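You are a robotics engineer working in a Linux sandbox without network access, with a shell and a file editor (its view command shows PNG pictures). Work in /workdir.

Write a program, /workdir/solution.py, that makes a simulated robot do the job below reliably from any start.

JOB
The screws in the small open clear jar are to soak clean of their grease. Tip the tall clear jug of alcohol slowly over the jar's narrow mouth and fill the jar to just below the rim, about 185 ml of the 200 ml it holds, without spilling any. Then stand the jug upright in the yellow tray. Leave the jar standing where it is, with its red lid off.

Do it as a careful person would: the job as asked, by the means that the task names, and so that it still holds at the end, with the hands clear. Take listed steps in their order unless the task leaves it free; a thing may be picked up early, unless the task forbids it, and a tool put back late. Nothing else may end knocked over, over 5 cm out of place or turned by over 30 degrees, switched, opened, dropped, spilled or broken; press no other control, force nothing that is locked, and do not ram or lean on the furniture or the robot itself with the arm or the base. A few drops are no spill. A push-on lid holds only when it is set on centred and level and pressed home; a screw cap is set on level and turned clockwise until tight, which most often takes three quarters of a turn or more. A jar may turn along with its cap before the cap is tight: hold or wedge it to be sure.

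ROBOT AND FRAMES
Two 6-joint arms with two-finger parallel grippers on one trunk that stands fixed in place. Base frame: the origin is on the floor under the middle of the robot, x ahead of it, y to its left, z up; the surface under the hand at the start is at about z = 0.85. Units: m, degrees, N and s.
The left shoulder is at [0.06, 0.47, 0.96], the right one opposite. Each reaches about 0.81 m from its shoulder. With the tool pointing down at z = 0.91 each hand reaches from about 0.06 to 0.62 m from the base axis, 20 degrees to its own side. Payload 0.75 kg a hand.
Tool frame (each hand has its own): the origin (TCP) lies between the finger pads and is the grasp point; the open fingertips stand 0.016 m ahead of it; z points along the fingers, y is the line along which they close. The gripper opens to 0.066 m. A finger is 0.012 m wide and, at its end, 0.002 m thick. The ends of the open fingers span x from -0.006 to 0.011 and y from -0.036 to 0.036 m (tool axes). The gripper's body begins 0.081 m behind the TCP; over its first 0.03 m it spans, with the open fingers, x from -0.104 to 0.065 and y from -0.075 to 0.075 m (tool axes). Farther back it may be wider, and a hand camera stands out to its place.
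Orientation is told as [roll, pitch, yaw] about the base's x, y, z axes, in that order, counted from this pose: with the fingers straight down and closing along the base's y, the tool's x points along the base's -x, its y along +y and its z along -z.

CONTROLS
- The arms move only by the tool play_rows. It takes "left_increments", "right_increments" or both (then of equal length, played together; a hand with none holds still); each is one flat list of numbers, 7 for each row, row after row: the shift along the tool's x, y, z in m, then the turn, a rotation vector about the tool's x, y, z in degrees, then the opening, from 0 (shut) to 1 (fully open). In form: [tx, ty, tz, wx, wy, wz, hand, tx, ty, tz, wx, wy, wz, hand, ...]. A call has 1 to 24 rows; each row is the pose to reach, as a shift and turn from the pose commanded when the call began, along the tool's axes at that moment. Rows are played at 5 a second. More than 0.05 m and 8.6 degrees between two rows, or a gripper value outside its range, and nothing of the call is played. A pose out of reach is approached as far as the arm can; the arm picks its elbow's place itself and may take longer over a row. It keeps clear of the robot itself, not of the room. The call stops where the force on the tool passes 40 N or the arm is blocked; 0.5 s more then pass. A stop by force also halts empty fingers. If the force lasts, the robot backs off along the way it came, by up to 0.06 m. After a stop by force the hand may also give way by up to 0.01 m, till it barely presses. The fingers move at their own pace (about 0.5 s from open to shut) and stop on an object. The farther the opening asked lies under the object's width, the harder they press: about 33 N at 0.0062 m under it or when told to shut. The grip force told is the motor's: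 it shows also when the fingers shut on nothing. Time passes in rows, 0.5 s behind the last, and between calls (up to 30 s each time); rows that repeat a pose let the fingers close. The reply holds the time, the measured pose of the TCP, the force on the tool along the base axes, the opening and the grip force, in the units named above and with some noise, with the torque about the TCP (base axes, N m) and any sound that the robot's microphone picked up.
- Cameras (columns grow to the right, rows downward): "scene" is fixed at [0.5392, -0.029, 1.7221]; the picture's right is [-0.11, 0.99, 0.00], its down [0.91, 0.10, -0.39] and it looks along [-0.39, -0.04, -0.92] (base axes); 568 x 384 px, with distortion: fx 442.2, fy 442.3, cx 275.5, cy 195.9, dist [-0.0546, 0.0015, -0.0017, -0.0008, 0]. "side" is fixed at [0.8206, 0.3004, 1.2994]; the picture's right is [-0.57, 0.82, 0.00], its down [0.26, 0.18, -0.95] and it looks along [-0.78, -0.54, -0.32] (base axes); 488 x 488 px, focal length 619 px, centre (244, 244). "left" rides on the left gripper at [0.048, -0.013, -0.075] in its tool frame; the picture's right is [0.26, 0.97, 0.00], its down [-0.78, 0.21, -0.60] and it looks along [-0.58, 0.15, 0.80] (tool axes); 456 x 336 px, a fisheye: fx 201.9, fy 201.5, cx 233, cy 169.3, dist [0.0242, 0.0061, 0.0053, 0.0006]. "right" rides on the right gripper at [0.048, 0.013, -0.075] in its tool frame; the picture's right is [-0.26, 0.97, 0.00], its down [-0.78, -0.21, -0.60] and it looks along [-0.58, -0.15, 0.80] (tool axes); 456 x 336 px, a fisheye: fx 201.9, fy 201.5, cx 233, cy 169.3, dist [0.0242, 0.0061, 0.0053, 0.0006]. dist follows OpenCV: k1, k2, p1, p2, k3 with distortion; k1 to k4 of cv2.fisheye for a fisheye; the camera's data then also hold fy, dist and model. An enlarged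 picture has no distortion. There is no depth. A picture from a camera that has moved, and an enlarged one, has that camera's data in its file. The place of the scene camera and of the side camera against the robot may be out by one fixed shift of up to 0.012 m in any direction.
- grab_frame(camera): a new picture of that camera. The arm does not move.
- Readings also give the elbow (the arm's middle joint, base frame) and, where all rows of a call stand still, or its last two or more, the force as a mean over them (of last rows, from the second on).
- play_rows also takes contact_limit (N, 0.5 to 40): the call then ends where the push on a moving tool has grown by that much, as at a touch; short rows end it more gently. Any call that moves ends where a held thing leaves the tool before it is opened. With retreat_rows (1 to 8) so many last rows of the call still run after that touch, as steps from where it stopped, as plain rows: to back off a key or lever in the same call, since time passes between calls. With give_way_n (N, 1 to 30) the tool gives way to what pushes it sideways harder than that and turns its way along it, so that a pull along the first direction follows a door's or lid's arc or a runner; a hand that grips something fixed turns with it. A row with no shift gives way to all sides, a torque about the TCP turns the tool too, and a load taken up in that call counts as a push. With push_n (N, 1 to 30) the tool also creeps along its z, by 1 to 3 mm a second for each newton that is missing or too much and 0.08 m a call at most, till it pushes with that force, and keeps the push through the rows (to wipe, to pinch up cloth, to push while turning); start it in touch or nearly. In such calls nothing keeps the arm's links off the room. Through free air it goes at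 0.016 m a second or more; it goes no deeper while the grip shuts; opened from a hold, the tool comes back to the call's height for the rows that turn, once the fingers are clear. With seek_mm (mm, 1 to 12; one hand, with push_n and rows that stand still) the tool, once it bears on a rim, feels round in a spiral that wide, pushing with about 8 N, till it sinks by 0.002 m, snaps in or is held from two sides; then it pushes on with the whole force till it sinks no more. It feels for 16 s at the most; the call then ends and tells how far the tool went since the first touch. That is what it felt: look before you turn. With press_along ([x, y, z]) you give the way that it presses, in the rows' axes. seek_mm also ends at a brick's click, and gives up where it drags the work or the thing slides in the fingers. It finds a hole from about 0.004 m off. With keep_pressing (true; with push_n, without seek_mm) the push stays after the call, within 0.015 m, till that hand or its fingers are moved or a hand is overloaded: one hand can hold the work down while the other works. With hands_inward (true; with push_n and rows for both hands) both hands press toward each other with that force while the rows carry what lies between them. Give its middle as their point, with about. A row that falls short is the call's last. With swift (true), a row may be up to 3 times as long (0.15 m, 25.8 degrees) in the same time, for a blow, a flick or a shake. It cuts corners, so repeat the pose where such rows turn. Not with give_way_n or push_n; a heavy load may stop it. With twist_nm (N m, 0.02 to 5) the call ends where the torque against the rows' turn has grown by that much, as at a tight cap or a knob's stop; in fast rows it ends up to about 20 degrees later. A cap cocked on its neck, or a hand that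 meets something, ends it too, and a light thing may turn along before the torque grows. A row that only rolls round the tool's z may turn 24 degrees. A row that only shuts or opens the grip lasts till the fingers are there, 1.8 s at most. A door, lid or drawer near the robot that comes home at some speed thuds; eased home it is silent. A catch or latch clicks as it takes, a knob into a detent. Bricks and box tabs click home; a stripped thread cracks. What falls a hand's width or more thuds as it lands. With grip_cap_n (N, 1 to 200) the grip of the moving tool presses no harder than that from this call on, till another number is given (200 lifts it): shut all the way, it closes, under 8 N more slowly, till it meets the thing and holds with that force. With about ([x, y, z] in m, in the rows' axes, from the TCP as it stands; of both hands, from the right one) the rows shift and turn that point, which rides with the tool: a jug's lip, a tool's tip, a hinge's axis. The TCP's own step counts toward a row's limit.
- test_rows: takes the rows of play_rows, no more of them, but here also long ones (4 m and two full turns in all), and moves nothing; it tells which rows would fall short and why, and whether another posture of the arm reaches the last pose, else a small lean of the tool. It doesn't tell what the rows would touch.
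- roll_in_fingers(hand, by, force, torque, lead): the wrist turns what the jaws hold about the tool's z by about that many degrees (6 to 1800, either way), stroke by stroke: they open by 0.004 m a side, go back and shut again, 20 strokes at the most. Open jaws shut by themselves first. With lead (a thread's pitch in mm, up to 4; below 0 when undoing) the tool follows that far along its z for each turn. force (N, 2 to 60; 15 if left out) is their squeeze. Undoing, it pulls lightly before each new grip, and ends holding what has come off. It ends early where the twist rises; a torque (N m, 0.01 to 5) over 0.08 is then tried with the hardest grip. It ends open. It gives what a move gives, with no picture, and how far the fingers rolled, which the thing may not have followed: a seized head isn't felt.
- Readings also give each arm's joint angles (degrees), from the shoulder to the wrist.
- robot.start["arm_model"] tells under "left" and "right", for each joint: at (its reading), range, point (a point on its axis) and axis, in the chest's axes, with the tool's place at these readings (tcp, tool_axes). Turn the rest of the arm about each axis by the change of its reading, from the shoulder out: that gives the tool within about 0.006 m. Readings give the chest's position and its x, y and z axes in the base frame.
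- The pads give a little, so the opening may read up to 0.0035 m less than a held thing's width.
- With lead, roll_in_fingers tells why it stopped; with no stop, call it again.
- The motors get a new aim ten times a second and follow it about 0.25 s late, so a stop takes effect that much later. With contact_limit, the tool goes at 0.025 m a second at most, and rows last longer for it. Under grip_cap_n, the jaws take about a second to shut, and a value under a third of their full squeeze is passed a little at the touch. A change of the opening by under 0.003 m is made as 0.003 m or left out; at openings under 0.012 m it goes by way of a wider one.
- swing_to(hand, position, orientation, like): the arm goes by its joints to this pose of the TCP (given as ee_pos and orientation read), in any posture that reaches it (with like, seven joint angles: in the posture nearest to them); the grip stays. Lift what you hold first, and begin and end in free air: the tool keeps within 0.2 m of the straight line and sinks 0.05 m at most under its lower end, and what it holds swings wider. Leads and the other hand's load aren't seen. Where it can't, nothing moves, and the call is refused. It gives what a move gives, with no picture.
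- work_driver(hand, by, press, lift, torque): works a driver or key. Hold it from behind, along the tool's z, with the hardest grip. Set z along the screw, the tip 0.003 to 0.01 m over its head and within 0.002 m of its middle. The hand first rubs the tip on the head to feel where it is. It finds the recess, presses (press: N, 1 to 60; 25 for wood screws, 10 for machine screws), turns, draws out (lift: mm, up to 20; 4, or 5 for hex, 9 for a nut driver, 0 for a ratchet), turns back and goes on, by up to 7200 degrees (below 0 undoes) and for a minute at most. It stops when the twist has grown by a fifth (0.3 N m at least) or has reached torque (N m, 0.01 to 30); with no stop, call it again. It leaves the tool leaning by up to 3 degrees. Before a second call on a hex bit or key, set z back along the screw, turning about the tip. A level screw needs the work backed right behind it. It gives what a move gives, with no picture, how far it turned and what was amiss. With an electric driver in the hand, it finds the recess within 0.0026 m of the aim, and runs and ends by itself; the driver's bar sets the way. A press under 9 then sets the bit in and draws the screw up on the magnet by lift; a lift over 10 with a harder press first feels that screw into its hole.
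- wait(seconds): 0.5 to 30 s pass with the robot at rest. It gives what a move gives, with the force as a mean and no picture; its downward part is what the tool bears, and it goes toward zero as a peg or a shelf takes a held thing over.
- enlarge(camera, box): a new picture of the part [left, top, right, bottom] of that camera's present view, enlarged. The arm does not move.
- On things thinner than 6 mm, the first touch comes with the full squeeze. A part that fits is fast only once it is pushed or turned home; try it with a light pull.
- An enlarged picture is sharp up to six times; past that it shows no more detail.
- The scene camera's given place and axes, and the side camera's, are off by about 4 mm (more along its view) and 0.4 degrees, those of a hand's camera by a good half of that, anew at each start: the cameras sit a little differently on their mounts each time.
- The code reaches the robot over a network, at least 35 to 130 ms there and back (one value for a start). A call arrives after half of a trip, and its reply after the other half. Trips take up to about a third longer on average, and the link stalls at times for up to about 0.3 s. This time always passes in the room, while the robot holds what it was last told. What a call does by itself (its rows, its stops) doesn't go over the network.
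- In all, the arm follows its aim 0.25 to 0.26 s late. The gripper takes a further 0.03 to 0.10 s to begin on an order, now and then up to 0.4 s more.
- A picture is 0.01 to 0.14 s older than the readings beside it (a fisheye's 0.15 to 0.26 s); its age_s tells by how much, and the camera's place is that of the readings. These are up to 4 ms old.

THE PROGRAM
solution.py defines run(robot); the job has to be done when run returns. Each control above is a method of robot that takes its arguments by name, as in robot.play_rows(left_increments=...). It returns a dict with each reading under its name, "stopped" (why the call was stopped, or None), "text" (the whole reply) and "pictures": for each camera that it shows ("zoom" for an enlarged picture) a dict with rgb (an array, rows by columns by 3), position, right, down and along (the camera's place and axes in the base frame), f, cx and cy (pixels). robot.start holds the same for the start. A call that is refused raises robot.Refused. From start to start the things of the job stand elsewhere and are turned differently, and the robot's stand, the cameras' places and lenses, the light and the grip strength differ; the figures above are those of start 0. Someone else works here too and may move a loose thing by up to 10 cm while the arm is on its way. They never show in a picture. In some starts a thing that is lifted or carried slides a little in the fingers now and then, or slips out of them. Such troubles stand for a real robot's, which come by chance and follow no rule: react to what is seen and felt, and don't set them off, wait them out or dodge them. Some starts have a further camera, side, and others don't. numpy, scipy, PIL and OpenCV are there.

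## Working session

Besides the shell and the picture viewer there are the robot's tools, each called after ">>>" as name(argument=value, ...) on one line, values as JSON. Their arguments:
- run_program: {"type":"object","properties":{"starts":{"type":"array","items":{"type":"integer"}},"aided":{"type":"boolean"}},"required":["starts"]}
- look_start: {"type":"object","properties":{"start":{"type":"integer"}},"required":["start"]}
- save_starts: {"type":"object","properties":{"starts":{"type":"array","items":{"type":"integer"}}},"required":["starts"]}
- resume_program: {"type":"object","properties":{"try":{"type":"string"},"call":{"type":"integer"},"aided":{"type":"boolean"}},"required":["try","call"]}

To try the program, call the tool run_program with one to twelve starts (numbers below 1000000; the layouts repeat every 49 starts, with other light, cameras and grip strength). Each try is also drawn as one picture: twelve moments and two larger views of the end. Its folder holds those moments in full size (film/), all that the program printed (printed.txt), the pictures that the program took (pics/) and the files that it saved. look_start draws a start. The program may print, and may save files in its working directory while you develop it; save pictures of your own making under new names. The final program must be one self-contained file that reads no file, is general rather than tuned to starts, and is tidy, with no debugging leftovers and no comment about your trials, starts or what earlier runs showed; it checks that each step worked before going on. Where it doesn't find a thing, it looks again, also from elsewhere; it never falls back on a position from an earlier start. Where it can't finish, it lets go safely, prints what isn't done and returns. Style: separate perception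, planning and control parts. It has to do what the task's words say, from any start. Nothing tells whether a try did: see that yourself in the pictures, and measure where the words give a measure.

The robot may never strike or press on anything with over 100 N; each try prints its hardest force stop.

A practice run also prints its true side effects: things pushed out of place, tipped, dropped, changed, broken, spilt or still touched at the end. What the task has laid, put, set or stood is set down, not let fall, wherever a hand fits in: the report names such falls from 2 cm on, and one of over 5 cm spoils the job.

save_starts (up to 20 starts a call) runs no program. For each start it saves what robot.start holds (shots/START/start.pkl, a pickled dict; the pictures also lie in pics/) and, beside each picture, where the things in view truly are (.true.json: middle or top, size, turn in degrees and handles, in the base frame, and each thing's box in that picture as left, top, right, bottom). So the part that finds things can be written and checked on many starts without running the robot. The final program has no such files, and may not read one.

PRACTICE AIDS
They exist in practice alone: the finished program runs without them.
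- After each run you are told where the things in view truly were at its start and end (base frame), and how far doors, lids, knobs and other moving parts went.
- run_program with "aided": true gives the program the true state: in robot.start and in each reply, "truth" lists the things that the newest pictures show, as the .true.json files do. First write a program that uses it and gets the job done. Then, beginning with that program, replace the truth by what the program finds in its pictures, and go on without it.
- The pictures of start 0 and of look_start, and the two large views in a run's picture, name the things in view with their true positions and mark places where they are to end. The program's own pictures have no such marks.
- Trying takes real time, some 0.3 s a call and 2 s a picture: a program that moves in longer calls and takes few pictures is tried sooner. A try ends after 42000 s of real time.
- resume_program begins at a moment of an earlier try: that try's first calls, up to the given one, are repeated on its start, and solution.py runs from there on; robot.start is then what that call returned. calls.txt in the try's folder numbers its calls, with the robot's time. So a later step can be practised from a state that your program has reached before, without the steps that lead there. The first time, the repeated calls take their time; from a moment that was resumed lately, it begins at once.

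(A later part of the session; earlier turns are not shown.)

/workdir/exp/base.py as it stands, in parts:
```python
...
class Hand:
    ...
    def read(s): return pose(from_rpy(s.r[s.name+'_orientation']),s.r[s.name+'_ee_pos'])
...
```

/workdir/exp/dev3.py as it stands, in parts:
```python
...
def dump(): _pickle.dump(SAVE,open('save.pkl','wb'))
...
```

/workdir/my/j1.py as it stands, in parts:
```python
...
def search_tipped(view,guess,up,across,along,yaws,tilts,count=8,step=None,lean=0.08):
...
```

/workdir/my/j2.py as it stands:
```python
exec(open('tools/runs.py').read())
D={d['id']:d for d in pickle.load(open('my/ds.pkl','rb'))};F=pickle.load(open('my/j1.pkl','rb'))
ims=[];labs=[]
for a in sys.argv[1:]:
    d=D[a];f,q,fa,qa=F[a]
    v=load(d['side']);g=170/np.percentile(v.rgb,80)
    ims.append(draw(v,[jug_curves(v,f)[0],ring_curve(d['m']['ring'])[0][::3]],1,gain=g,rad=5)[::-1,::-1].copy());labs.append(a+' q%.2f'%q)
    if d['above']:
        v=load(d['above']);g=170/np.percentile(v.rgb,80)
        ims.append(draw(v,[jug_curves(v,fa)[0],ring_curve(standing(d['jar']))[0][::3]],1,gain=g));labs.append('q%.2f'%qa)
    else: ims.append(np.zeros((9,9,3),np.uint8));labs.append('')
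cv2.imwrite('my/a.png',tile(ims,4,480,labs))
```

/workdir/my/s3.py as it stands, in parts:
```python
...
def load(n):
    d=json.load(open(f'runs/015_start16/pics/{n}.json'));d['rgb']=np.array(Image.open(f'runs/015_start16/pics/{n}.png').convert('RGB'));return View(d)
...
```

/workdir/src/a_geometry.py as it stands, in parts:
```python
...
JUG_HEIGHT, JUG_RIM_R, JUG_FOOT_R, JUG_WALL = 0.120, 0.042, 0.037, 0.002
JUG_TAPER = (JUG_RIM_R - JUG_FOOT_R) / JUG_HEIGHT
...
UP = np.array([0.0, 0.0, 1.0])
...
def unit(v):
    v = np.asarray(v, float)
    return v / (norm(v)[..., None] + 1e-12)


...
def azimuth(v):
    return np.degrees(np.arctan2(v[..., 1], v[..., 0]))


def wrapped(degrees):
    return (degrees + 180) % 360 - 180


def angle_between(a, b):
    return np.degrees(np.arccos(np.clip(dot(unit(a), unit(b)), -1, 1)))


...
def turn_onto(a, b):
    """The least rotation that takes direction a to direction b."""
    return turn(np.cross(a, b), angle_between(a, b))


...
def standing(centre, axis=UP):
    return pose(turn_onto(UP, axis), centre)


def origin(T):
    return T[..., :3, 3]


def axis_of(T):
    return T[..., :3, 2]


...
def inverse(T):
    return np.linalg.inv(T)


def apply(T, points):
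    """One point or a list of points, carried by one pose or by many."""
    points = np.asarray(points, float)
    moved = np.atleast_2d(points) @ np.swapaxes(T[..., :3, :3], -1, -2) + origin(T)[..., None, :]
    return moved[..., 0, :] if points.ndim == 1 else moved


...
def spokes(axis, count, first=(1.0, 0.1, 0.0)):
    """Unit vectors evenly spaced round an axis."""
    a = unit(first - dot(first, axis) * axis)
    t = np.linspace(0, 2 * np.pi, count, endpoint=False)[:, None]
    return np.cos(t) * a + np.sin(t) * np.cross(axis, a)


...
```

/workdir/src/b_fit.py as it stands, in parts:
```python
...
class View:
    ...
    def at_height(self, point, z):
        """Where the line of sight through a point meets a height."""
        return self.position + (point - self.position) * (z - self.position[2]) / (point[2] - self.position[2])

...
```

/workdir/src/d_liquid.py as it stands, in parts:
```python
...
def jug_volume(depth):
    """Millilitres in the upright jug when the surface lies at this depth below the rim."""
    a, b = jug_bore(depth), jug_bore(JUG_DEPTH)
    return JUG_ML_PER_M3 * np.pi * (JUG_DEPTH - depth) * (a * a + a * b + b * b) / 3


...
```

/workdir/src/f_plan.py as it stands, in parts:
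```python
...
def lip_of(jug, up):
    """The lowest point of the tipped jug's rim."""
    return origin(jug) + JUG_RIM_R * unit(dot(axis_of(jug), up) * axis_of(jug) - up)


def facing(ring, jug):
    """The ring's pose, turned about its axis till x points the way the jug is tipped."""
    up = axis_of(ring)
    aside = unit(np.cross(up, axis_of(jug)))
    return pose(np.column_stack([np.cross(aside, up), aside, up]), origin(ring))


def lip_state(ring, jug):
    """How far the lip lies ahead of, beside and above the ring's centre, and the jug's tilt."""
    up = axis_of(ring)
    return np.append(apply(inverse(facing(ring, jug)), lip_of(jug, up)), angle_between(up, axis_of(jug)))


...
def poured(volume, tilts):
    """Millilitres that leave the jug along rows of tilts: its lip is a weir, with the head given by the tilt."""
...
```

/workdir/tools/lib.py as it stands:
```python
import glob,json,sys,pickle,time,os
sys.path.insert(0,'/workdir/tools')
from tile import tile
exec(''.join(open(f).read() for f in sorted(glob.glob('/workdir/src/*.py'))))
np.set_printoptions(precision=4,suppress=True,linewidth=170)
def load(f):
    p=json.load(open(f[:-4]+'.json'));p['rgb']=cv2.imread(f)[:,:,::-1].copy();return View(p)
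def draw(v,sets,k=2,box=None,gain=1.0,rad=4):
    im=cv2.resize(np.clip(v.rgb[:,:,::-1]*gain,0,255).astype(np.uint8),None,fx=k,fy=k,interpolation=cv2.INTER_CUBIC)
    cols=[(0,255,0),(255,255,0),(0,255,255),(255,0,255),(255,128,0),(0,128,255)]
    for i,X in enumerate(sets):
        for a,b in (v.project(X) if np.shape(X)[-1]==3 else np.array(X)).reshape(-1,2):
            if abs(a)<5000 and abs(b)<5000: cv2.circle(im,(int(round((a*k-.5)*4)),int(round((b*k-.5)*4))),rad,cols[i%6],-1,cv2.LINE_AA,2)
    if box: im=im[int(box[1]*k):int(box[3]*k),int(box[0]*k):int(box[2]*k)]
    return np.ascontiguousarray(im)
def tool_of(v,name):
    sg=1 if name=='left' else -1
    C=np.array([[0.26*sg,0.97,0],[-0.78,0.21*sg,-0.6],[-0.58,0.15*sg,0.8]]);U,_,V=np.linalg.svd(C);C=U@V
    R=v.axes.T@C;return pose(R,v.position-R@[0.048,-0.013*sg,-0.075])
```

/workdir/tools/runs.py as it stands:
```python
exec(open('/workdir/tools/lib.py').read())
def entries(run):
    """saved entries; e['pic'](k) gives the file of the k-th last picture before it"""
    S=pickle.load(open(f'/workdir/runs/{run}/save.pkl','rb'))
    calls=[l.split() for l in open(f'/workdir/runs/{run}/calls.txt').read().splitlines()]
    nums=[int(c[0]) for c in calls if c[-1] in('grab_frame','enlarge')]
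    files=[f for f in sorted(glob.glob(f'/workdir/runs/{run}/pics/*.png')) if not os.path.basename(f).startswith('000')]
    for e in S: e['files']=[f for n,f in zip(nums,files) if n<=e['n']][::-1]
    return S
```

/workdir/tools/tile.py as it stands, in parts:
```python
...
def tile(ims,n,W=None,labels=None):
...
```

View /workdir/my/a.png

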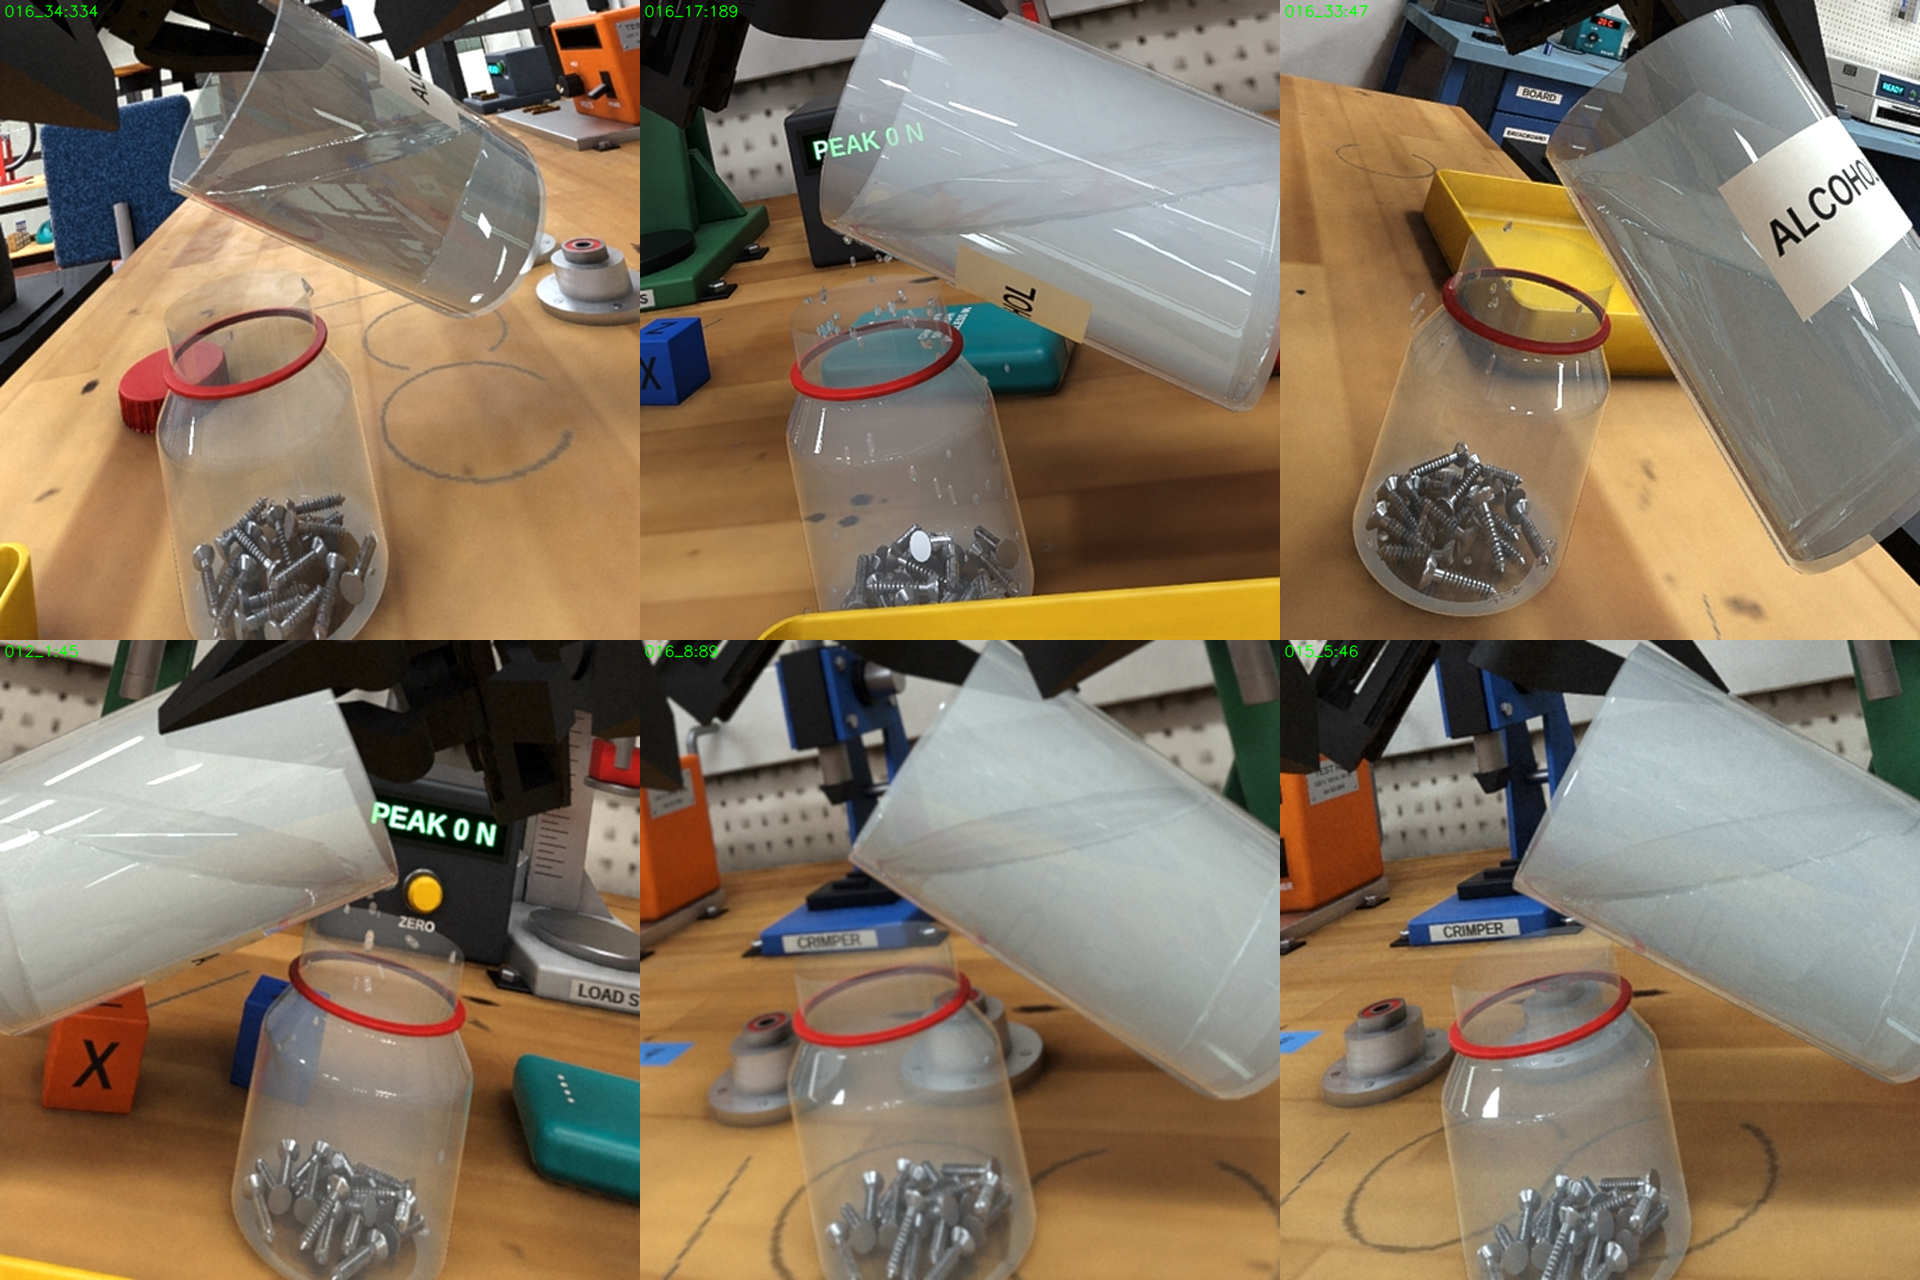

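```bash
cd /workdir; cat > my/j3.py <<'E'
exec(open('my/j1.py').read().split("if __name__")[0])
def jug_curves(view, jug):
    eye, centre, axis = view.position, origin(jug), axis_of(jug)
    above = (eye - centre) @ axis
    out = unit(eye - centre - above * axis)
    side = np.cross(axis, out)
    graze = np.arccos(np.clip((JUG_RIM_R + above * JUG_TAPER) / ((eye - centre) @ out + 1e-9), -1, 0.98))
    s = spokes(axis, 48, out)
    points, tangents = [centre + JUG_RIM_R * s], [np.cross(s, axis)*np.copysign(1, above)]
    if view.fisheye or STEEP[0]:
        points.append(centre + (JUG_RIM_R - JUG_WALL) * s);tangents.append(-tangents[0])
    depth = np.linspace(0.04, 0.96, 18)[:, None] * JUG_HEIGHT
    for sign in (1, -1):
        n = np.cos(graze) * out + sign * np.sin(graze) * side
        points.append(centre - depth * axis + (JUG_RIM_R - depth * JUG_TAPER) * n)
        tangents.append(np.tile(-sign * (axis + JUG_TAPER * n), (len(depth), 1)))
    a = np.linspace(-0.85, 0.85, 16)[:, None] * graze
    n = np.cos(a) * out*np.sign(above+JUG_HEIGHT) + np.sin(a) * side
    points.append(centre - (JUG_HEIGHT - 0.001) * axis + JUG_FOOT_R * n)
    tangents.append(np.cross(n, axis)*np.sign(above+JUG_HEIGHT))
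    return np.concatenate(points), np.concatenate(tangents)
STEEP=[False]
def yaw_in(ring,jug): return azimuth(axis_of(jug)@turn_onto(UP,axis_of(ring)))
if __name__=='__main__':
  sel=[d for d in D if d['k']==0] if len(sys.argv)<2 else [d for d in D if d['id'] in sys.argv[1:]]
  out={}
  for d in sel:
    t=time.time();v=load(d['side']);ring=d['m']['ring']
    f,q=search_tipped(v,d['sguess'],axis_of(ring),0.024,0.012,[-15,-10,-5,0,5,10,15],[-2,2],12,lean=0.05)
    s=lip_state(ring,f);t1=time.time()-t
    w=wrapped(azimuth(origin(ring)-v.position)-azimuth(d['jar']-v.position))
    line='%-11s side %.2f->%.2f  [%5.1f %5.1f %5.1f %5.1f] dyaw %5.1f w %5.1f'%(d['id'],d['sq'],q,*(s[:3]*1e3),s[3],wrapped(yaw_in(ring,f)-yaw_in(ring,d['sguess'])),w)
    fa=None
    if d['above']:
        v=load(d['above'])
        fa,qa=search_tipped(v,d['aguess'],UP,0.025,0.0,[-5,0,5],[0],lean=0.03)
        r=facing(standing(d['jar']),fa);lip=v.at_height(lip_of(fa,UP),d['jar'][2]+s[2]);a=apply(inverse(r),lip)
        line+=' | above %.2f->%.2f [%5.1f %5.1f  %5.1f] dyaw %5.1f'%(d['aq'],qa,a[0]*1e3,a[1]*1e3,angle_between(UP,axis_of(fa)),wrapped(azimuth(axis_of(fa))-azimuth(axis_of(d['m']['jug'])@turn_onto(UP,axis_of(d['m']['myring'])))))
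    print(line,'| hand',None if d['m'].get('hand') is None else round(d['m']['hand']*1e3),'arm %.1f'%d['m']['exp'][3],'true',d['true'],flush=True)
    out[d['id']]=(f,q,fa,qa if fa is not None else 0)
  pickle.dump(out,open('my/j1.pkl','wb'))
E
python my/j3.py; sed -i "s#^exec(open('tools/runs.py').read())#exec(open('my/j3.py').read().split(\"\\\\nif __name__\")[0])#" my/j2.py; head -2 my/j2.py
```

```text
012_0:39    side 0.50->0.45  [  5.7   7.0  71.2  45.2] dyaw   3.6 w   1.7 | above 0.24->0.28 [  6.8   1.6   46.2] dyaw  -0.7 | hand 3 arm 45.5 true 45.0
012_1:37    side 0.47->0.40  [ -2.9   0.5  57.0  51.7] dyaw   0.4 w  -4.6 | above 0.34->0.41 [ -3.4   5.5   53.2] dyaw   2.1 | hand 4 arm 51.3 true 52.0
012_14:100  side 0.51->0.45  [  8.8   3.5  67.3  51.5] dyaw  -6.4 w   0.1 | above 0.40->0.49 [  8.2  -5.3   51.8] dyaw   1.4 | hand -6 arm 51.3 true 52.0
012_2:41    side 0.53->0.54  [  4.2  11.5  68.0  46.4] dyaw  16.8 w  -2.7 | above 0.56->0.65 [  7.2   0.4   48.1] dyaw  -0.1 | hand None arm 47.8 true 48.0
012_20:33   side 0.41->0.36  [ -1.3  -1.0  65.2  50.2] dyaw  -2.9 w  -0.6 | above 0.53->0.52 [ -1.0   1.8   51.9] dyaw   0.0 | hand 1 arm 51.1 true 51.0
012_21:37   side 0.49->0.42  [ -0.5 -10.2  61.8  49.1] dyaw   1.2 w   0.3 | above 0.23->0.29 [  1.6   1.8   50.2] dyaw   0.0 | hand 2 arm 49.7 true 50.0
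012_24:39   side 0.41->0.40  [  0.5  -4.3  72.2  42.5] dyaw  -0.4 w   1.7 | above 0.25->0.32 [-26.0  -3.7   40.4] dyaw   2.2 | hand -1 arm 42.8 true 43.0
012_25:37   side 0.41->0.37  [ -2.6  -1.7  65.7  48.9] dyaw   3.8 w   2.1 | above 0.30->0.38 [  0.4   2.0   49.2] dyaw   0.4 | hand 5 arm 48.3 true 49.0
012_27:39   side 0.48->0.45  [  6.7  -0.1  76.5  44.6] dyaw  -7.0 w  -2.8 | above 0.44->0.54 [  6.6   5.4   45.6] dyaw  -1.4 | hand 7 arm 44.3 true 45.0
012_38:177  side 0.40->0.46  [  6.7   8.2  68.0  43.5] dyaw  14.0 w   0.4 | above 0.35->0.35 [  7.3   7.0   42.7] dyaw  -1.8 | hand None arm 41.6 true 43.0
012_4:127   side 0.59->0.53  [  9.2  -5.4  62.2  48.0] dyaw  -4.8 w  -3.8 | above 0.30->0.33 [-21.7  14.9   44.5] dyaw   6.5 | hand None arm 48.3 true 48.0
012_4:156   side 0.48->0.41  [  1.9  21.2  50.7  48.2] dyaw -15.6 w   6.2 | above 0.37->0.44 [  1.2   1.2   48.9] dyaw   0.6 | hand 2 arm 48.7 true 49.0
012_7:124   side 0.46->0.47  [  2.8   7.3  65.5  41.7] dyaw  -4.5 w  -7.6 | above 0.27->0.33 [  2.8   1.1   41.1] dyaw  -2.8 | hand 4 arm 41.7 true 42.0
015_1:37    side 0.45->0.42  [ -4.2  -0.8  57.1  50.6] dyaw   0.5 w  -4.7 | above 0.40->0.50 [ -2.7   1.1   50.3] dyaw  -0.4 | hand 4 arm 50.4 true 51.0
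015_11:110  side 0.39->0.36  [ -3.8   3.8  74.9  44.4] dyaw  10.5 w  -3.2 | above 0.41->0.51 [ -3.0  -2.4   45.9] dyaw  -1.5 | hand -1 arm 44.9 true 45.0
015_14:109  side 0.52->0.46  [  4.7   2.1  67.8  51.8] dyaw  -6.3 w   0.1 | above 0.41->0.50 [  4.8  -5.5   52.0] dyaw   1.6 | hand -7 arm 51.5 true 52.0
015_16:35   side 0.44->0.40  [ -1.6  -4.8  69.9  45.7] dyaw  -0.2 w  -2.0 | above 0.55->0.56 [ -0.4   0.9   46.3] dyaw  -0.1 | hand 2 arm 45.8 true 46.0
015_21:37   side 0.44->0.41  [ -3.2  -2.2  62.5  48.8] dyaw   8.3 w  -0.1 | above 0.34->0.40 [ -1.3   0.8   48.9] dyaw  -0.6 | hand 0 arm 48.4 true 49.0
015_24:39   side 0.47->0.39  [  0.1   3.1  73.6  41.2] dyaw  -1.5 w   1.7 | above 0.26->0.34 [-17.2  -4.6   37.0] dyaw  -6.7 | hand 4 arm 41.4 true 41.0
015_25:36   side 0.36->0.33  [ -2.4  -2.6  66.1  48.5] dyaw   3.5 w   2.2 | above 0.46->0.53 [ -2.5   2.6   49.7] dyaw   0.1 | hand 4 arm 47.7 true 49.0
015_28:151  side 0.32->0.31  [ -4.3 -12.1  29.2  66.5] dyaw   8.2 w  -2.7 | above 0.20->0.31 [  2.4   6.8   61.4] dyaw  -8.5 | hand None arm 62.7 true 65.0
015_28:177  side 0.35->0.34  [-27.6  -3.6  38.9  66.0] dyaw  -1.7 w  -3.1 | above 0.21->0.54 [-26.5  17.7   66.6] dyaw  -6.4 | hand 25 arm 62.8 true 66.0
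015_28:299  side 0.33->0.32  [ -2.2 -10.7  39.9  59.9] dyaw   5.1 w  -2.7 | above 0.19->0.50 [-14.1  10.5   62.3] dyaw  -6.3 | hand 22 arm 60.9 true 62.0
015_30:35   side 0.44->0.45  [  2.7   7.2  64.6  46.8] dyaw  -4.6 w   0.9 | above 0.48->0.55 [  4.7   2.2   48.5] dyaw  -1.8 | hand None arm 48.6 true 48.0
015_37:113  side 0.42->0.37  [  1.3  -0.6  69.3  49.4] dyaw   5.2 w   2.6 | above 0.45->0.55 [  0.1  -5.3   49.1] dyaw   2.6 | hand -11 arm 49.7 true 49.0
015_38:112  side 0.42->0.40  [  2.0  10.6  58.7  42.5] dyaw  -7.7 w -12.5 | above 0.34->0.44 [  1.6   1.9   41.1] dyaw  -4.7 | hand 10 arm 42.1 true 42.0
015_5:38    side 0.46->0.42  [ -3.4   4.4  59.0  46.9] dyaw  -0.4 w   4.3 | above 0.58->0.56 [ -3.5   0.8   47.5] dyaw  -0.5 | hand 4 arm 46.9 true 47.0
016_10:104  side 0.43->0.39  [  6.3   5.5  69.1  41.7] dyaw  10.1 w   5.1 | above 0.36->0.43 [  7.0  -0.2   42.6] dyaw   0.9 | hand -2 arm 41.7 true None
016_13:85   side 0.41->0.40  [  0.7 -16.6  65.5  50.2] dyaw  -1.7 w  -3.4 | above 0.44->0.50 [ -0.5   1.9   51.8] dyaw  -1.4 | hand -2 arm 51.3 true None
016_17:113  side 0.33->0.33  [ -0.6   8.9  72.8  52.9] dyaw -11.4 w  -3.6 | above 0.38->0.58 [ -0.8  -4.3   54.0] dyaw  -0.7 | hand None arm 50.9 true None
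016_17:147  side 0.33->0.51  [ -7.7  -6.8  60.7  52.6] dyaw  13.7 w  -2.7 | above 0.21->0.30 [ -5.2  -8.2   51.3] dyaw   3.8 | hand None arm 51.2 true None
016_17:181  side 0.36->0.38  [ -2.6   3.8  75.4  53.5] dyaw -19.9 w  -3.0 | above 0.55->0.55 [ -1.1  -3.2   54.4] dyaw  -0.3 | hand -6 arm 51.3 true None
016_18:39   side 0.46->0.49  [ -1.5   4.5  67.3  45.5] dyaw  -7.5 w   7.6 | above 0.39->0.45 [ -1.2   8.9   44.5] dyaw   0.2 | hand None arm 44.4 true None
016_22:76   side 0.39->0.52  [ -1.4 -19.2  55.2  57.8] dyaw  -3.7 w   5.3 | above 0.54->0.55 [  8.7  -0.6   55.2] dyaw  -3.2 | hand None arm 53.9 true None
016_22:103  side 0.54->0.50  [  3.6  -5.3  62.8  54.6] dyaw  -4.3 w   4.6 | above 0.56->0.55 [  7.1   5.0   55.7] dyaw  -3.2 | hand None arm 54.8 true None
016_22:179  side 0.42->0.49  [  6.2  15.1  67.5  46.3] dyaw  -3.5 w   3.9 | above 0.48->0.53 [  3.4   0.2   48.3] dyaw  -2.9 | hand None arm 47.5 true None
016_22:210  side 0.50->0.44  [  5.1   3.4  53.0  47.2] dyaw  -1.4 w   2.5 | above 0.24->0.31 [  7.0   6.0   45.5] dyaw   2.9 | hand -2 arm 48.3 true None
016_23:126  side 0.47->0.41  [ -0.1   4.5  68.5  42.4] dyaw  -0.2 w  -2.8 | above 0.45->0.53 [ -0.4   0.3   42.7] dyaw  -2.5 | hand 5 arm 42.3 true None
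016_26:35   side 0.40->0.36  [ -1.0  -0.7  72.2  41.3] dyaw   0.9 w  -0.7 | above 0.37->0.44 [ -1.3   0.1   39.6] dyaw  -0.5 | hand 3 arm 41.3 true None
016_29:35   side 0.45->0.41  [ -1.1  -2.6  68.6  40.1] dyaw  -6.9 w   0.0 | above 0.37->0.44 [  1.1   2.8   41.0] dyaw   0.0 | hand 4 arm 40.9 true None
016_32:35   side 0.39->0.34  [  0.6   2.9  70.4  43.8] dyaw   2.6 w   6.1 | above 0.31->0.38 [ -7.3  -4.6   39.0] dyaw  -5.9 | hand 5 arm 43.2 true None
016_33:39   side 0.36->0.43  [ -0.4   9.9  72.3  47.0] dyaw -12.9 w  -0.8 | above 0.56->0.54 [ -1.0   3.9   46.9] dyaw  -2.6 | hand 10 arm 47.2 true None
016_33:76   side 0.35->0.35  [ -1.9  -2.2  63.9  55.6] dyaw -14.2 w  -3.9 | above 0.42->0.45 [ -0.6   2.1   56.1] dyaw  -2.5 | hand None arm 56.9 true None
016_34:131  side 0.41->0.53  [ -2.5 -16.3  59.5  51.9] dyaw   9.6 w   2.4 | above 0.47->0.52 [  0.3  -9.2   50.2] dyaw   3.1 | hand None arm 48.2 true None
016_34:162  side 0.28->0.33  [ -0.5   6.6  62.3  50.1] dyaw  -5.7 w  -7.0 | hand None arm 48.3 true None
016_34:227  side 0.42->0.52  [  1.8 -16.5  60.9  52.1] dyaw  10.0 w   2.5 | above 0.41->0.47 [  3.8  -9.6   49.6] dyaw   2.4 | hand None arm 48.1 true None
016_34:259  side 0.38->0.56  [ -0.4 -12.9  63.9  50.4] dyaw  11.8 w   1.8 | above 0.36->0.44 [  0.8 -12.8   48.8] dyaw   1.6 | hand None arm 48.0 true None
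016_34:330  side 0.37->0.56  [ -9.2 -14.4  52.3  51.8] dyaw  11.1 w   2.5 | above 0.39->0.53 [ -6.3  -8.0   49.8] dyaw   3.5 | hand None arm 46.6 true None
016_34:410  side 0.40->0.54  [ -8.9 -17.0  63.4  46.7] dyaw  12.3 w   2.6 | above 0.47->0.53 [ -5.3  -8.8   44.8] dyaw   4.0 | hand None arm 42.1 true None
016_8:81    side 0.51->0.49  [  4.2   7.0  68.9  39.9] dyaw   3.9 w  -1.0 | above 0.31->0.40 [  4.6  -8.5   37.7] dyaw  -2.5 | hand -3 arm 40.2 true None
exec(open('my/j3.py').read().split("\nif __name__")[0])
D={d['id']:d for d in pickle.load(open('my/ds.pkl','rb'))};F=pickle.load(open('my/j1.pkl','rb'))
```

```bash
cd /workdir; for r in 013_start24 014_start24; do tail -n 3 runs/$r/log.txt 2>/dev/null| cut -c1-200; wc -l runs/$r/calls.txt; ls -la --time-style=full-iso runs/$r | head -8; done; ls exp; cat my/wet2.py; cat my/wet3.py; grep -H "end real" runs/016*/log.txt runs/015*/log.txt | cut -c1-80
```

```text
 48.8 #1 follow SETBACK the right arm was stopped (stopped in row 8 (right hand): the force on the tool passed its limit at 40 N (the readings are from after the stop); the commanded pose is now the m
 50.1 #2 follow SETBACK the right arm was stopped (stopped in row 4 (right hand): the force on the tool passed its limit at 40 N (the readings are from after the stop); the commanded pose is now the m
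 51.9 #3 follow SETBACK the right arm was stopped (stopped in row 7 (right hand): the force on the tool passed its limit at 40 N (the readings are from after the stop); the commanded pose is now the m
43 runs/013_start24/calls.txt
total 1456
drwxr-xr-x  3 agent agent    4096 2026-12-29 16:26:48.482813416 +0000 .
drwxr-xr-x 87 agent agent    4096 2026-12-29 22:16:18.311697888 +0000 ..
-rw-r--r--  1 agent agent     843 1970-01-01 00:00:00.000000000 +0000 calls.txt
drwxr-xr-x  2 agent agent    4096 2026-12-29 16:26:48.466813415 +0000 film
-rw-r--r--  1 agent agent 1371724 1970-01-01 00:00:00.000000000 +0000 film.png
-rw-r--r--  1 agent agent     639 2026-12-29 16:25:40.381235142 +0000 log.txt
-rw-r--r--  1 agent agent     859 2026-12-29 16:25:40.382810544 +0000 printed.txt
56 runs/014_start24/calls.txt
total 1248
drwxr-xr-x  3 agent agent    4096 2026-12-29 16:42:37.374853439 +0000 .
drwxr-xr-x 87 agent agent    4096 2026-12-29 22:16:18.311697888 +0000 ..
-rw-r--r--  1 agent agent    1103 1970-01-01 00:00:00.000000000 +0000 calls.txt
drwxr-xr-x  2 agent agent    4096 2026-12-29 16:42:37.366853438 +0000 film
-rw-r--r--  1 agent agent 1161794 1970-01-01 00:00:00.000000000 +0000 film.png
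-rw-r--r--  1 agent agent       0 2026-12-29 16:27:43.566815739 +0000 log.txt
-rw-r--r--  1 agent agent    1295 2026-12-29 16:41:33.850850759 +0000 printed.txt
base.py
dev.py
dev2.py
dev3.py
e1.py
e2.py
e3.py
e4.py
e5.py
e6.py
sweep1.py
exec(open('/workdir/tools/runs.py').read())
import re
ims=[];labs=[]
for run in sys.argv[3:]:
    S=[e for e in entries(run) if e['kind']=='wet']
    if len(S)<4: continue
    log=open(f'runs/{run}/log.txt').read()
    jar=S[0]['jar'];y=re.findall(r'take_places yaw (\S+)',log)
    if not y: continue
    yaw=float(y[-1])
    s=np.arange(-0.15,0.15,0.0005);n=len(s)
    g=mesh(s,s,[0.0]);P=jar*[1,1,0]+0.85*UP+g[:,1:2]*heading(yaw)-g[:,0:1]*heading(yaw+90)
    def get(es):
        out=np.zeros((n,n))
        for e in es:
            v=load(e['files'][0]);uv=v.project(P).reshape(n,n,2)
            out=np.where(v.inside(uv,2),np.log(sample(cv2.GaussianBlur(v.rgb,(0,0),1.0),uv)+10).mean(-1),out)
        return out
    A,B=get(S[:2]),get(S[-2:])
    d=B-A;d-=np.median(d[A>0]);d[(A==0)|(B==0)]=0
    st=re.findall(r'style (.*)',log)
    ims.append(cv2.cvtColor(np.clip(128+d*900,0,255).astype(np.uint8),cv2.COLOR_GRAY2BGR));labs.append(run+' '+(st[0] if st else ''))
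cv2.imwrite('my/a.png',tile(ims,int(sys.argv[1]),int(sys.argv[2]),labs))
exec(open('/workdir/tools/runs.py').read())
import re
def wetmap(run):
    E=entries(run);S=[e for e in E if e['kind']=='wet']
    log=open(f'runs/{run}/log.txt').read();y=re.findall(r'take_places yaw (\S+)',log)
    if len(S)<4 or not y: return None
    jar=S[0]['jar'];yaw=float(y[-1]);s=np.arange(-0.15,0.15,0.0005);n=len(s)
    g=mesh(s,s,[0.0]);P=jar*[1,1,0]+0.85*UP+g[:,1:2]*heading(yaw)-g[:,0:1]*heading(yaw+90)
    def get(es):
        out=np.zeros((n,n));col=np.zeros((n,n,3));m=np.zeros((n,n),np.uint8)
        for e in es:
            v=load(e['files'][0]);uv=v.project(P).reshape(n,n,2);ins=v.inside(uv,3)
            c=sample(cv2.GaussianBlur(v.rgb,(0,0),1.0),uv)
            out=np.where(ins,np.log(c+10).mean(-1),out);col=np.where(ins[...,None],c,col)
        pts=apply(standing(jar),1.12*JAR_POINTS);pts=v.at_height(pts.T[:,:,None].transpose(1,2,0)[:,0].T.T[0],0.85)*0+np.array([v.at_height(p,0.85) for p in pts])-jar
        cv2.fillConvexPoly(m,cv2.convexHull(np.int32(np.c_[pts@heading(yaw),-pts@heading(yaw+90)]/0.0005+n/2)),1)
        return out,col,m
    (A,ca,m),(B,cb,_)=get(S[:2]),get(S[-2:])
    def wood(c):
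        r,g,b=np.moveaxis(c+8,-1,0);y=(2*g-r-b)/(r+g+b);bl=np.log(b/r);ok=c.sum(-1)>0
        near=np.hypot(*np.meshgrid(s,s))<0.07
        return ok&(abs(y-np.median(y[ok&near]))<0.06)&(abs(bl-np.median(bl[ok&near]))<0.3)
    ok=cv2.erode(np.uint8(wood(ca)&cv2.morphologyEx(np.uint8(wood(cb)),cv2.MORPH_CLOSE,np.ones((9,9)))>0)&(1-m),np.ones((7,7)))>0
    d=np.float32(B-A);d[~ok]=np.median(d[ok]);d=cv2.GaussianBlur(d,(0,0),1.5)
    bg=cv2.GaussianBlur(cv2.morphologyEx(cv2.GaussianBlur(d,(0,0),2),cv2.MORPH_CLOSE,cv2.getStructuringElement(cv2.MORPH_ELLIPSE,(61,61))),(0,0),8)
    w=(bg-d>0.05)&ok
    return w,ok,g.reshape(n,n,3),E,log
if __name__=='__main__':
  ims=[];labs=[]
  for run in sys.argv[1:]:
    r=wetmap(run)
    if r is None: continue
    w,ok,g,E,log=r
    area=w.sum()*0.25;left=(w&(g[...,0]<0)).sum()/max(w.sum(),1);front=(w&(g[...,1]>0)).sum()/max(w.sum(),1)
    txt=''
    for i,e in enumerate(E):
        if e['kind']=='portion':
            m=[x for x in E[:i] if x['kind']=='measure'][-1];s=m['state'];sl=np.radians(90-s[3])-JUG_TAPER;c=(s[2]-RING_TO_MOUTH-(JAR_NECK_R+s[0])*np.tan(sl))*np.cos(sl)
            lv=[x for x in E[i:] if x['kind']=='level'][0]
            txt+=' | b%.0f a%4.1f s%4.1f gap%4.1f ml%3.0f'%(tilt_holding(e['volume']),s[0]*1e3,s[1]*1e3,c*1e3,lv['result'][0])
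    sk=re.findall(r'skew (\S+)',log);ln=re.findall(r'plan_leg (.)\w+ lean (\d+) pours True',log)
    print('%-13s area %4.0f left %.2f front %.2f'%(run,area,left,front),'%s%-2s'%ln[-1],'%3s'%(sk[-1] if sk else ''),txt)
    ims.append(cv2.cvtColor(np.uint8(ok*200-w*200),cv2.COLOR_GRAY2BGR));labs.append(run+' %.0f'%area)
  cv2.imwrite('my/a.png',tile(ims,6,260,labs))
runs/016_start10/log.txt:189.4 #153 end real 6905
runs/016_start13/log.txt:155.5 #131 end real 5765
runs/016_start17/log.txt:287.0 #230 end real 7340
runs/016_start18/log.txt:109.8 #91 end real 6653
runs/016_start22/log.txt:360.7 #289 end real 10084
runs/016_start23/log.txt:214.0 #180 end real 7184
runs/016_start26/log.txt: 92.0 #84 end real 6190
runs/016_start29/log.txt: 95.0 #90 end real 6845
runs/016_start32/log.txt: 96.5 #82 end real 6383
runs/016_start33/log.txt:131.8 #131 end real 7668
runs/016_start34/log.txt:645.6 #471 end real 6512
runs/016_start8/log.txt:167.9 #129 end real 6636
runs/015_start1/log.txt:100.0 #86 end real 2656
runs/015_start11/log.txt:183.0 #158 end real 5006
runs/015_start14/log.txt:194.5 #162 end real 5318
runs/015_start16/log.txt:157.7 #125 end real 3225
runs/015_start21/log.txt: 99.3 #85 end real 4766
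runs/015_start24/log.txt: 97.3 #86 end real 4778
runs/015_start25/log.txt: 92.7 #83 end real 4829
runs/015_start28/log.txt:428.5 #341 end real 17544
runs/015_start30/log.txt: 98.9 #83 end real 4995
runs/015_start37/log.txt:213.8 #166 end real 5475
runs/015_start38/log.txt:208.7 #163 end real 5422
runs/015_start5/log.txt:106.1 #95 end real 5190
```

```bash
cd /workdir; cat > my/v1.py <<'E'
exec(open('my/j3.py').read().split("\nif __name__")[0])
from scipy.optimize import brentq
rows=[]
for run in sorted({d['att'][0] for d in D}):
    E=entries(run);P=[i for i,e in enumerate(E) if e['kind']=='portion']
    if not P: continue
    p=E[P[0]];L=[e for e in E[P[0]:] if e['kind']=='level']
    if not L or L[0]['result'][1]<0.15: continue
    ds=[d for d in D if d['att'][0]==run and d['m']['n']<=p['n']][-2:]
    offs=[]
    for d in ds:
        v=load(d['side']);ring=d['m']['ring']
        f,q=search_tipped(v,d['sguess'],axis_of(ring),0.01,0.012,[-20,-15,-10,-5,0,5,10,15,20],[-2,2],12,lean=0.05)
        o=[lip_state(ring,f)[3]+0.3-d['m']['state'][3]]
        if d['above']:
            fa,qa=search_tipped(load(d['above']),d['aguess'],UP,0.012,0.0,[-5,0,5],[0],lean=0.03)
            if qa>0.45: o.append(angle_between(UP,axis_of(fa))-0.3-d['m']['state'][3])
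        offs.append(np.array(o)+d['m']['state'][3]-d['m']['exp'][3]*0-d['m']['state'][3]+0)
    off=np.mean(offs[-1])
    tl=np.append(p['start'],p['tilts'])+off
    V=brentq(lambda V:poured(V,tl)-L[0]['result'][0],150,450)
    S=[e['r'] for e in E[:P[0]] if e['kind']=='surface']
    print('%-12s off %s implied %3.0f used %3.0f |'%(run,np.round(offs[-1],1),V,p['volume']),'  '.join('%3.0f(%.2f)'%(jug_volume(a),b) for a,b in S[-6:]),flush=True)
    rows.append((run,V,S))
pickle.dump(rows,open('my/v1.pkl','wb'))
E
python my/v1.py
```

```text
012_start0   off [0.3] implied 303 used 286 | 286(0.35)  286(0.38)
012_start1   off [-1.9  0.9] implied 259 used 228 | 235(0.38)  228(0.45)
012_start14  off [0.5 0.5] implied 238 used 230 | 235(0.36)  235(0.20)  237(0.32)  242(0.23)  239(0.11)  230(0.49)
012_start2   off [ 1.  -0.1] implied 266 used 270 | 279(0.41)  270(0.57)
012_start20  off [0.3 0.1] implied 225 used 237 | 249(0.24)  237(0.64)
012_start21  off [1.8] implied 249 used 249 | 258(0.44)  249(0.68)
012_start25  off [0.4] implied 293 used 263 | 270(0.34)  263(0.34)
012_start27  off [ 2.3 -0.2] implied 286 used 298 | 298(0.26)  298(0.30)
012_start38  off [1.3] implied 315 used 318 | 310(0.65)  313(0.64)  310(0.56)  313(0.58)  318(0.32)  323(0.14)
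012_start4   off [-0.7 -0. ] implied 273 used 263 | 272(0.49)  265(0.47)  282(0.35)  265(0.49)  284(0.40)  263(0.43)
012_start7   off [0.5] implied 311 used 318 | 318(0.59)  320(0.59)  318(0.33)  327(0.21)  318(0.31)  330(0.23)
015_start1   off [ 0.2 -0. ] implied 245 used 239 | 235(0.43)  232(0.22)
015_start11  off [ 1.5 -0.3] implied 276 used 296 | 294(0.47)  294(0.49)  291(0.31)  291(0.31)  294(0.38)  291(0.41)
015_start14  off [0.1 0.7] implied 239 used 234 | 235(0.36)  237(0.21)  237(0.44)  242(0.35)  239(0.18)  230(0.53)
015_start16  off [ 0.1 -0.1] implied 278 used 282 | 279(0.46)  277(0.29)
015_start21  off [0.4 0.6] implied 250 used 258 | 256(0.40)  253(0.41)
015_start24  off [0.2] implied 319 used 318 | 313(0.55)  315(0.53)
015_start25  off [0.5 0.9] implied 284 used 270 | 267(0.34)  265(0.34)Traceback (most recent call last):
  File "/workdir/my/v1.py", line 21, in <module>
    V=brentq(lambda V:poured(V,tl)-L[0]['result'][0],150,450)
    r = _zeros._brentq(f, a, b, xtol, rtol, maxiter, args, full_output, disp)
ValueError: f(a) and f(b) must have different signs
```

```bash
cd /workdir; sed -i 's/^    V=brentq(\(.*\))$/    try: V=brentq(\1)\n    except ValueError: continue/; s/^for run in sorted({d\[.att.\]\[0\] for d in D}):/for run in sorted({d["att"][0] for d in D if d["att"][0]>"015_start27"}):/' my/v1.py; python my/v1.py
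```

```text
015_start30  off [0.5 1.3] implied 238 used 258 | 256(0.43)  253(0.50)
015_start37  off [-0.   0.1] implied 249 used 250 | 260(0.40)  246(0.52)  253(0.39)  253(0.43)  260(0.18)  246(0.52)
015_start38  off [0.4] implied 311 used 312 | 318(0.64)  315(0.55)  310(0.54)  310(0.52)  308(0.39)   50(0.17)
015_start5   off [-0.2  0.2] implied 277 used 269 | 275(0.20)  265(0.50)
016_start10  off [-0.1] implied 316 used 318 | 315(0.53)  313(0.41)  310(0.54)  315(0.54)  323(0.39)  306(0.29)
016_start13  off [0.8 0.9] implied 235 used 246 | 249(0.15)  246(0.69)  246(0.14)  242(0.71)
016_start17  off [4.5 4.8] implied 240 used 232 | 232(0.33)  228(0.33)  382(0.06)  223(0.44)  244(0.20)  228(0.51)
016_start18  off [ 0.6 -0.9] implied 312 used 298 | 296(0.24)  291(0.26)
016_start22  off [-1.6] implied 282 used 267 | 306(0.59)  294(0.54)  301(0.23)   95(0.17)  272(0.19)  263(0.39)
016_start23  off [ 0.  -0.7] implied 315 used 314 | 310(0.65)  313(0.51)  306(0.41)  313(0.12)  310(0.34)   48(0.13)
016_start26  off [ 0.1 -0. ] implied 325 used 324 | 323(0.31)  318(0.31)
016_start29  off [-0.2  0.1] implied 313 used 323 | 318(0.50)  320(0.47)
016_start32  off [0.1] implied 321 used 310 | 306(0.61)  306(0.53)
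016_start33  off [4.2 3. ] implied 278 used 271 | 270(0.40)  265(0.28)
016_start8   off [0.2] implied 322 used 327 | 320(0.59)  318(0.51)  323(0.43)  325(0.22)
```

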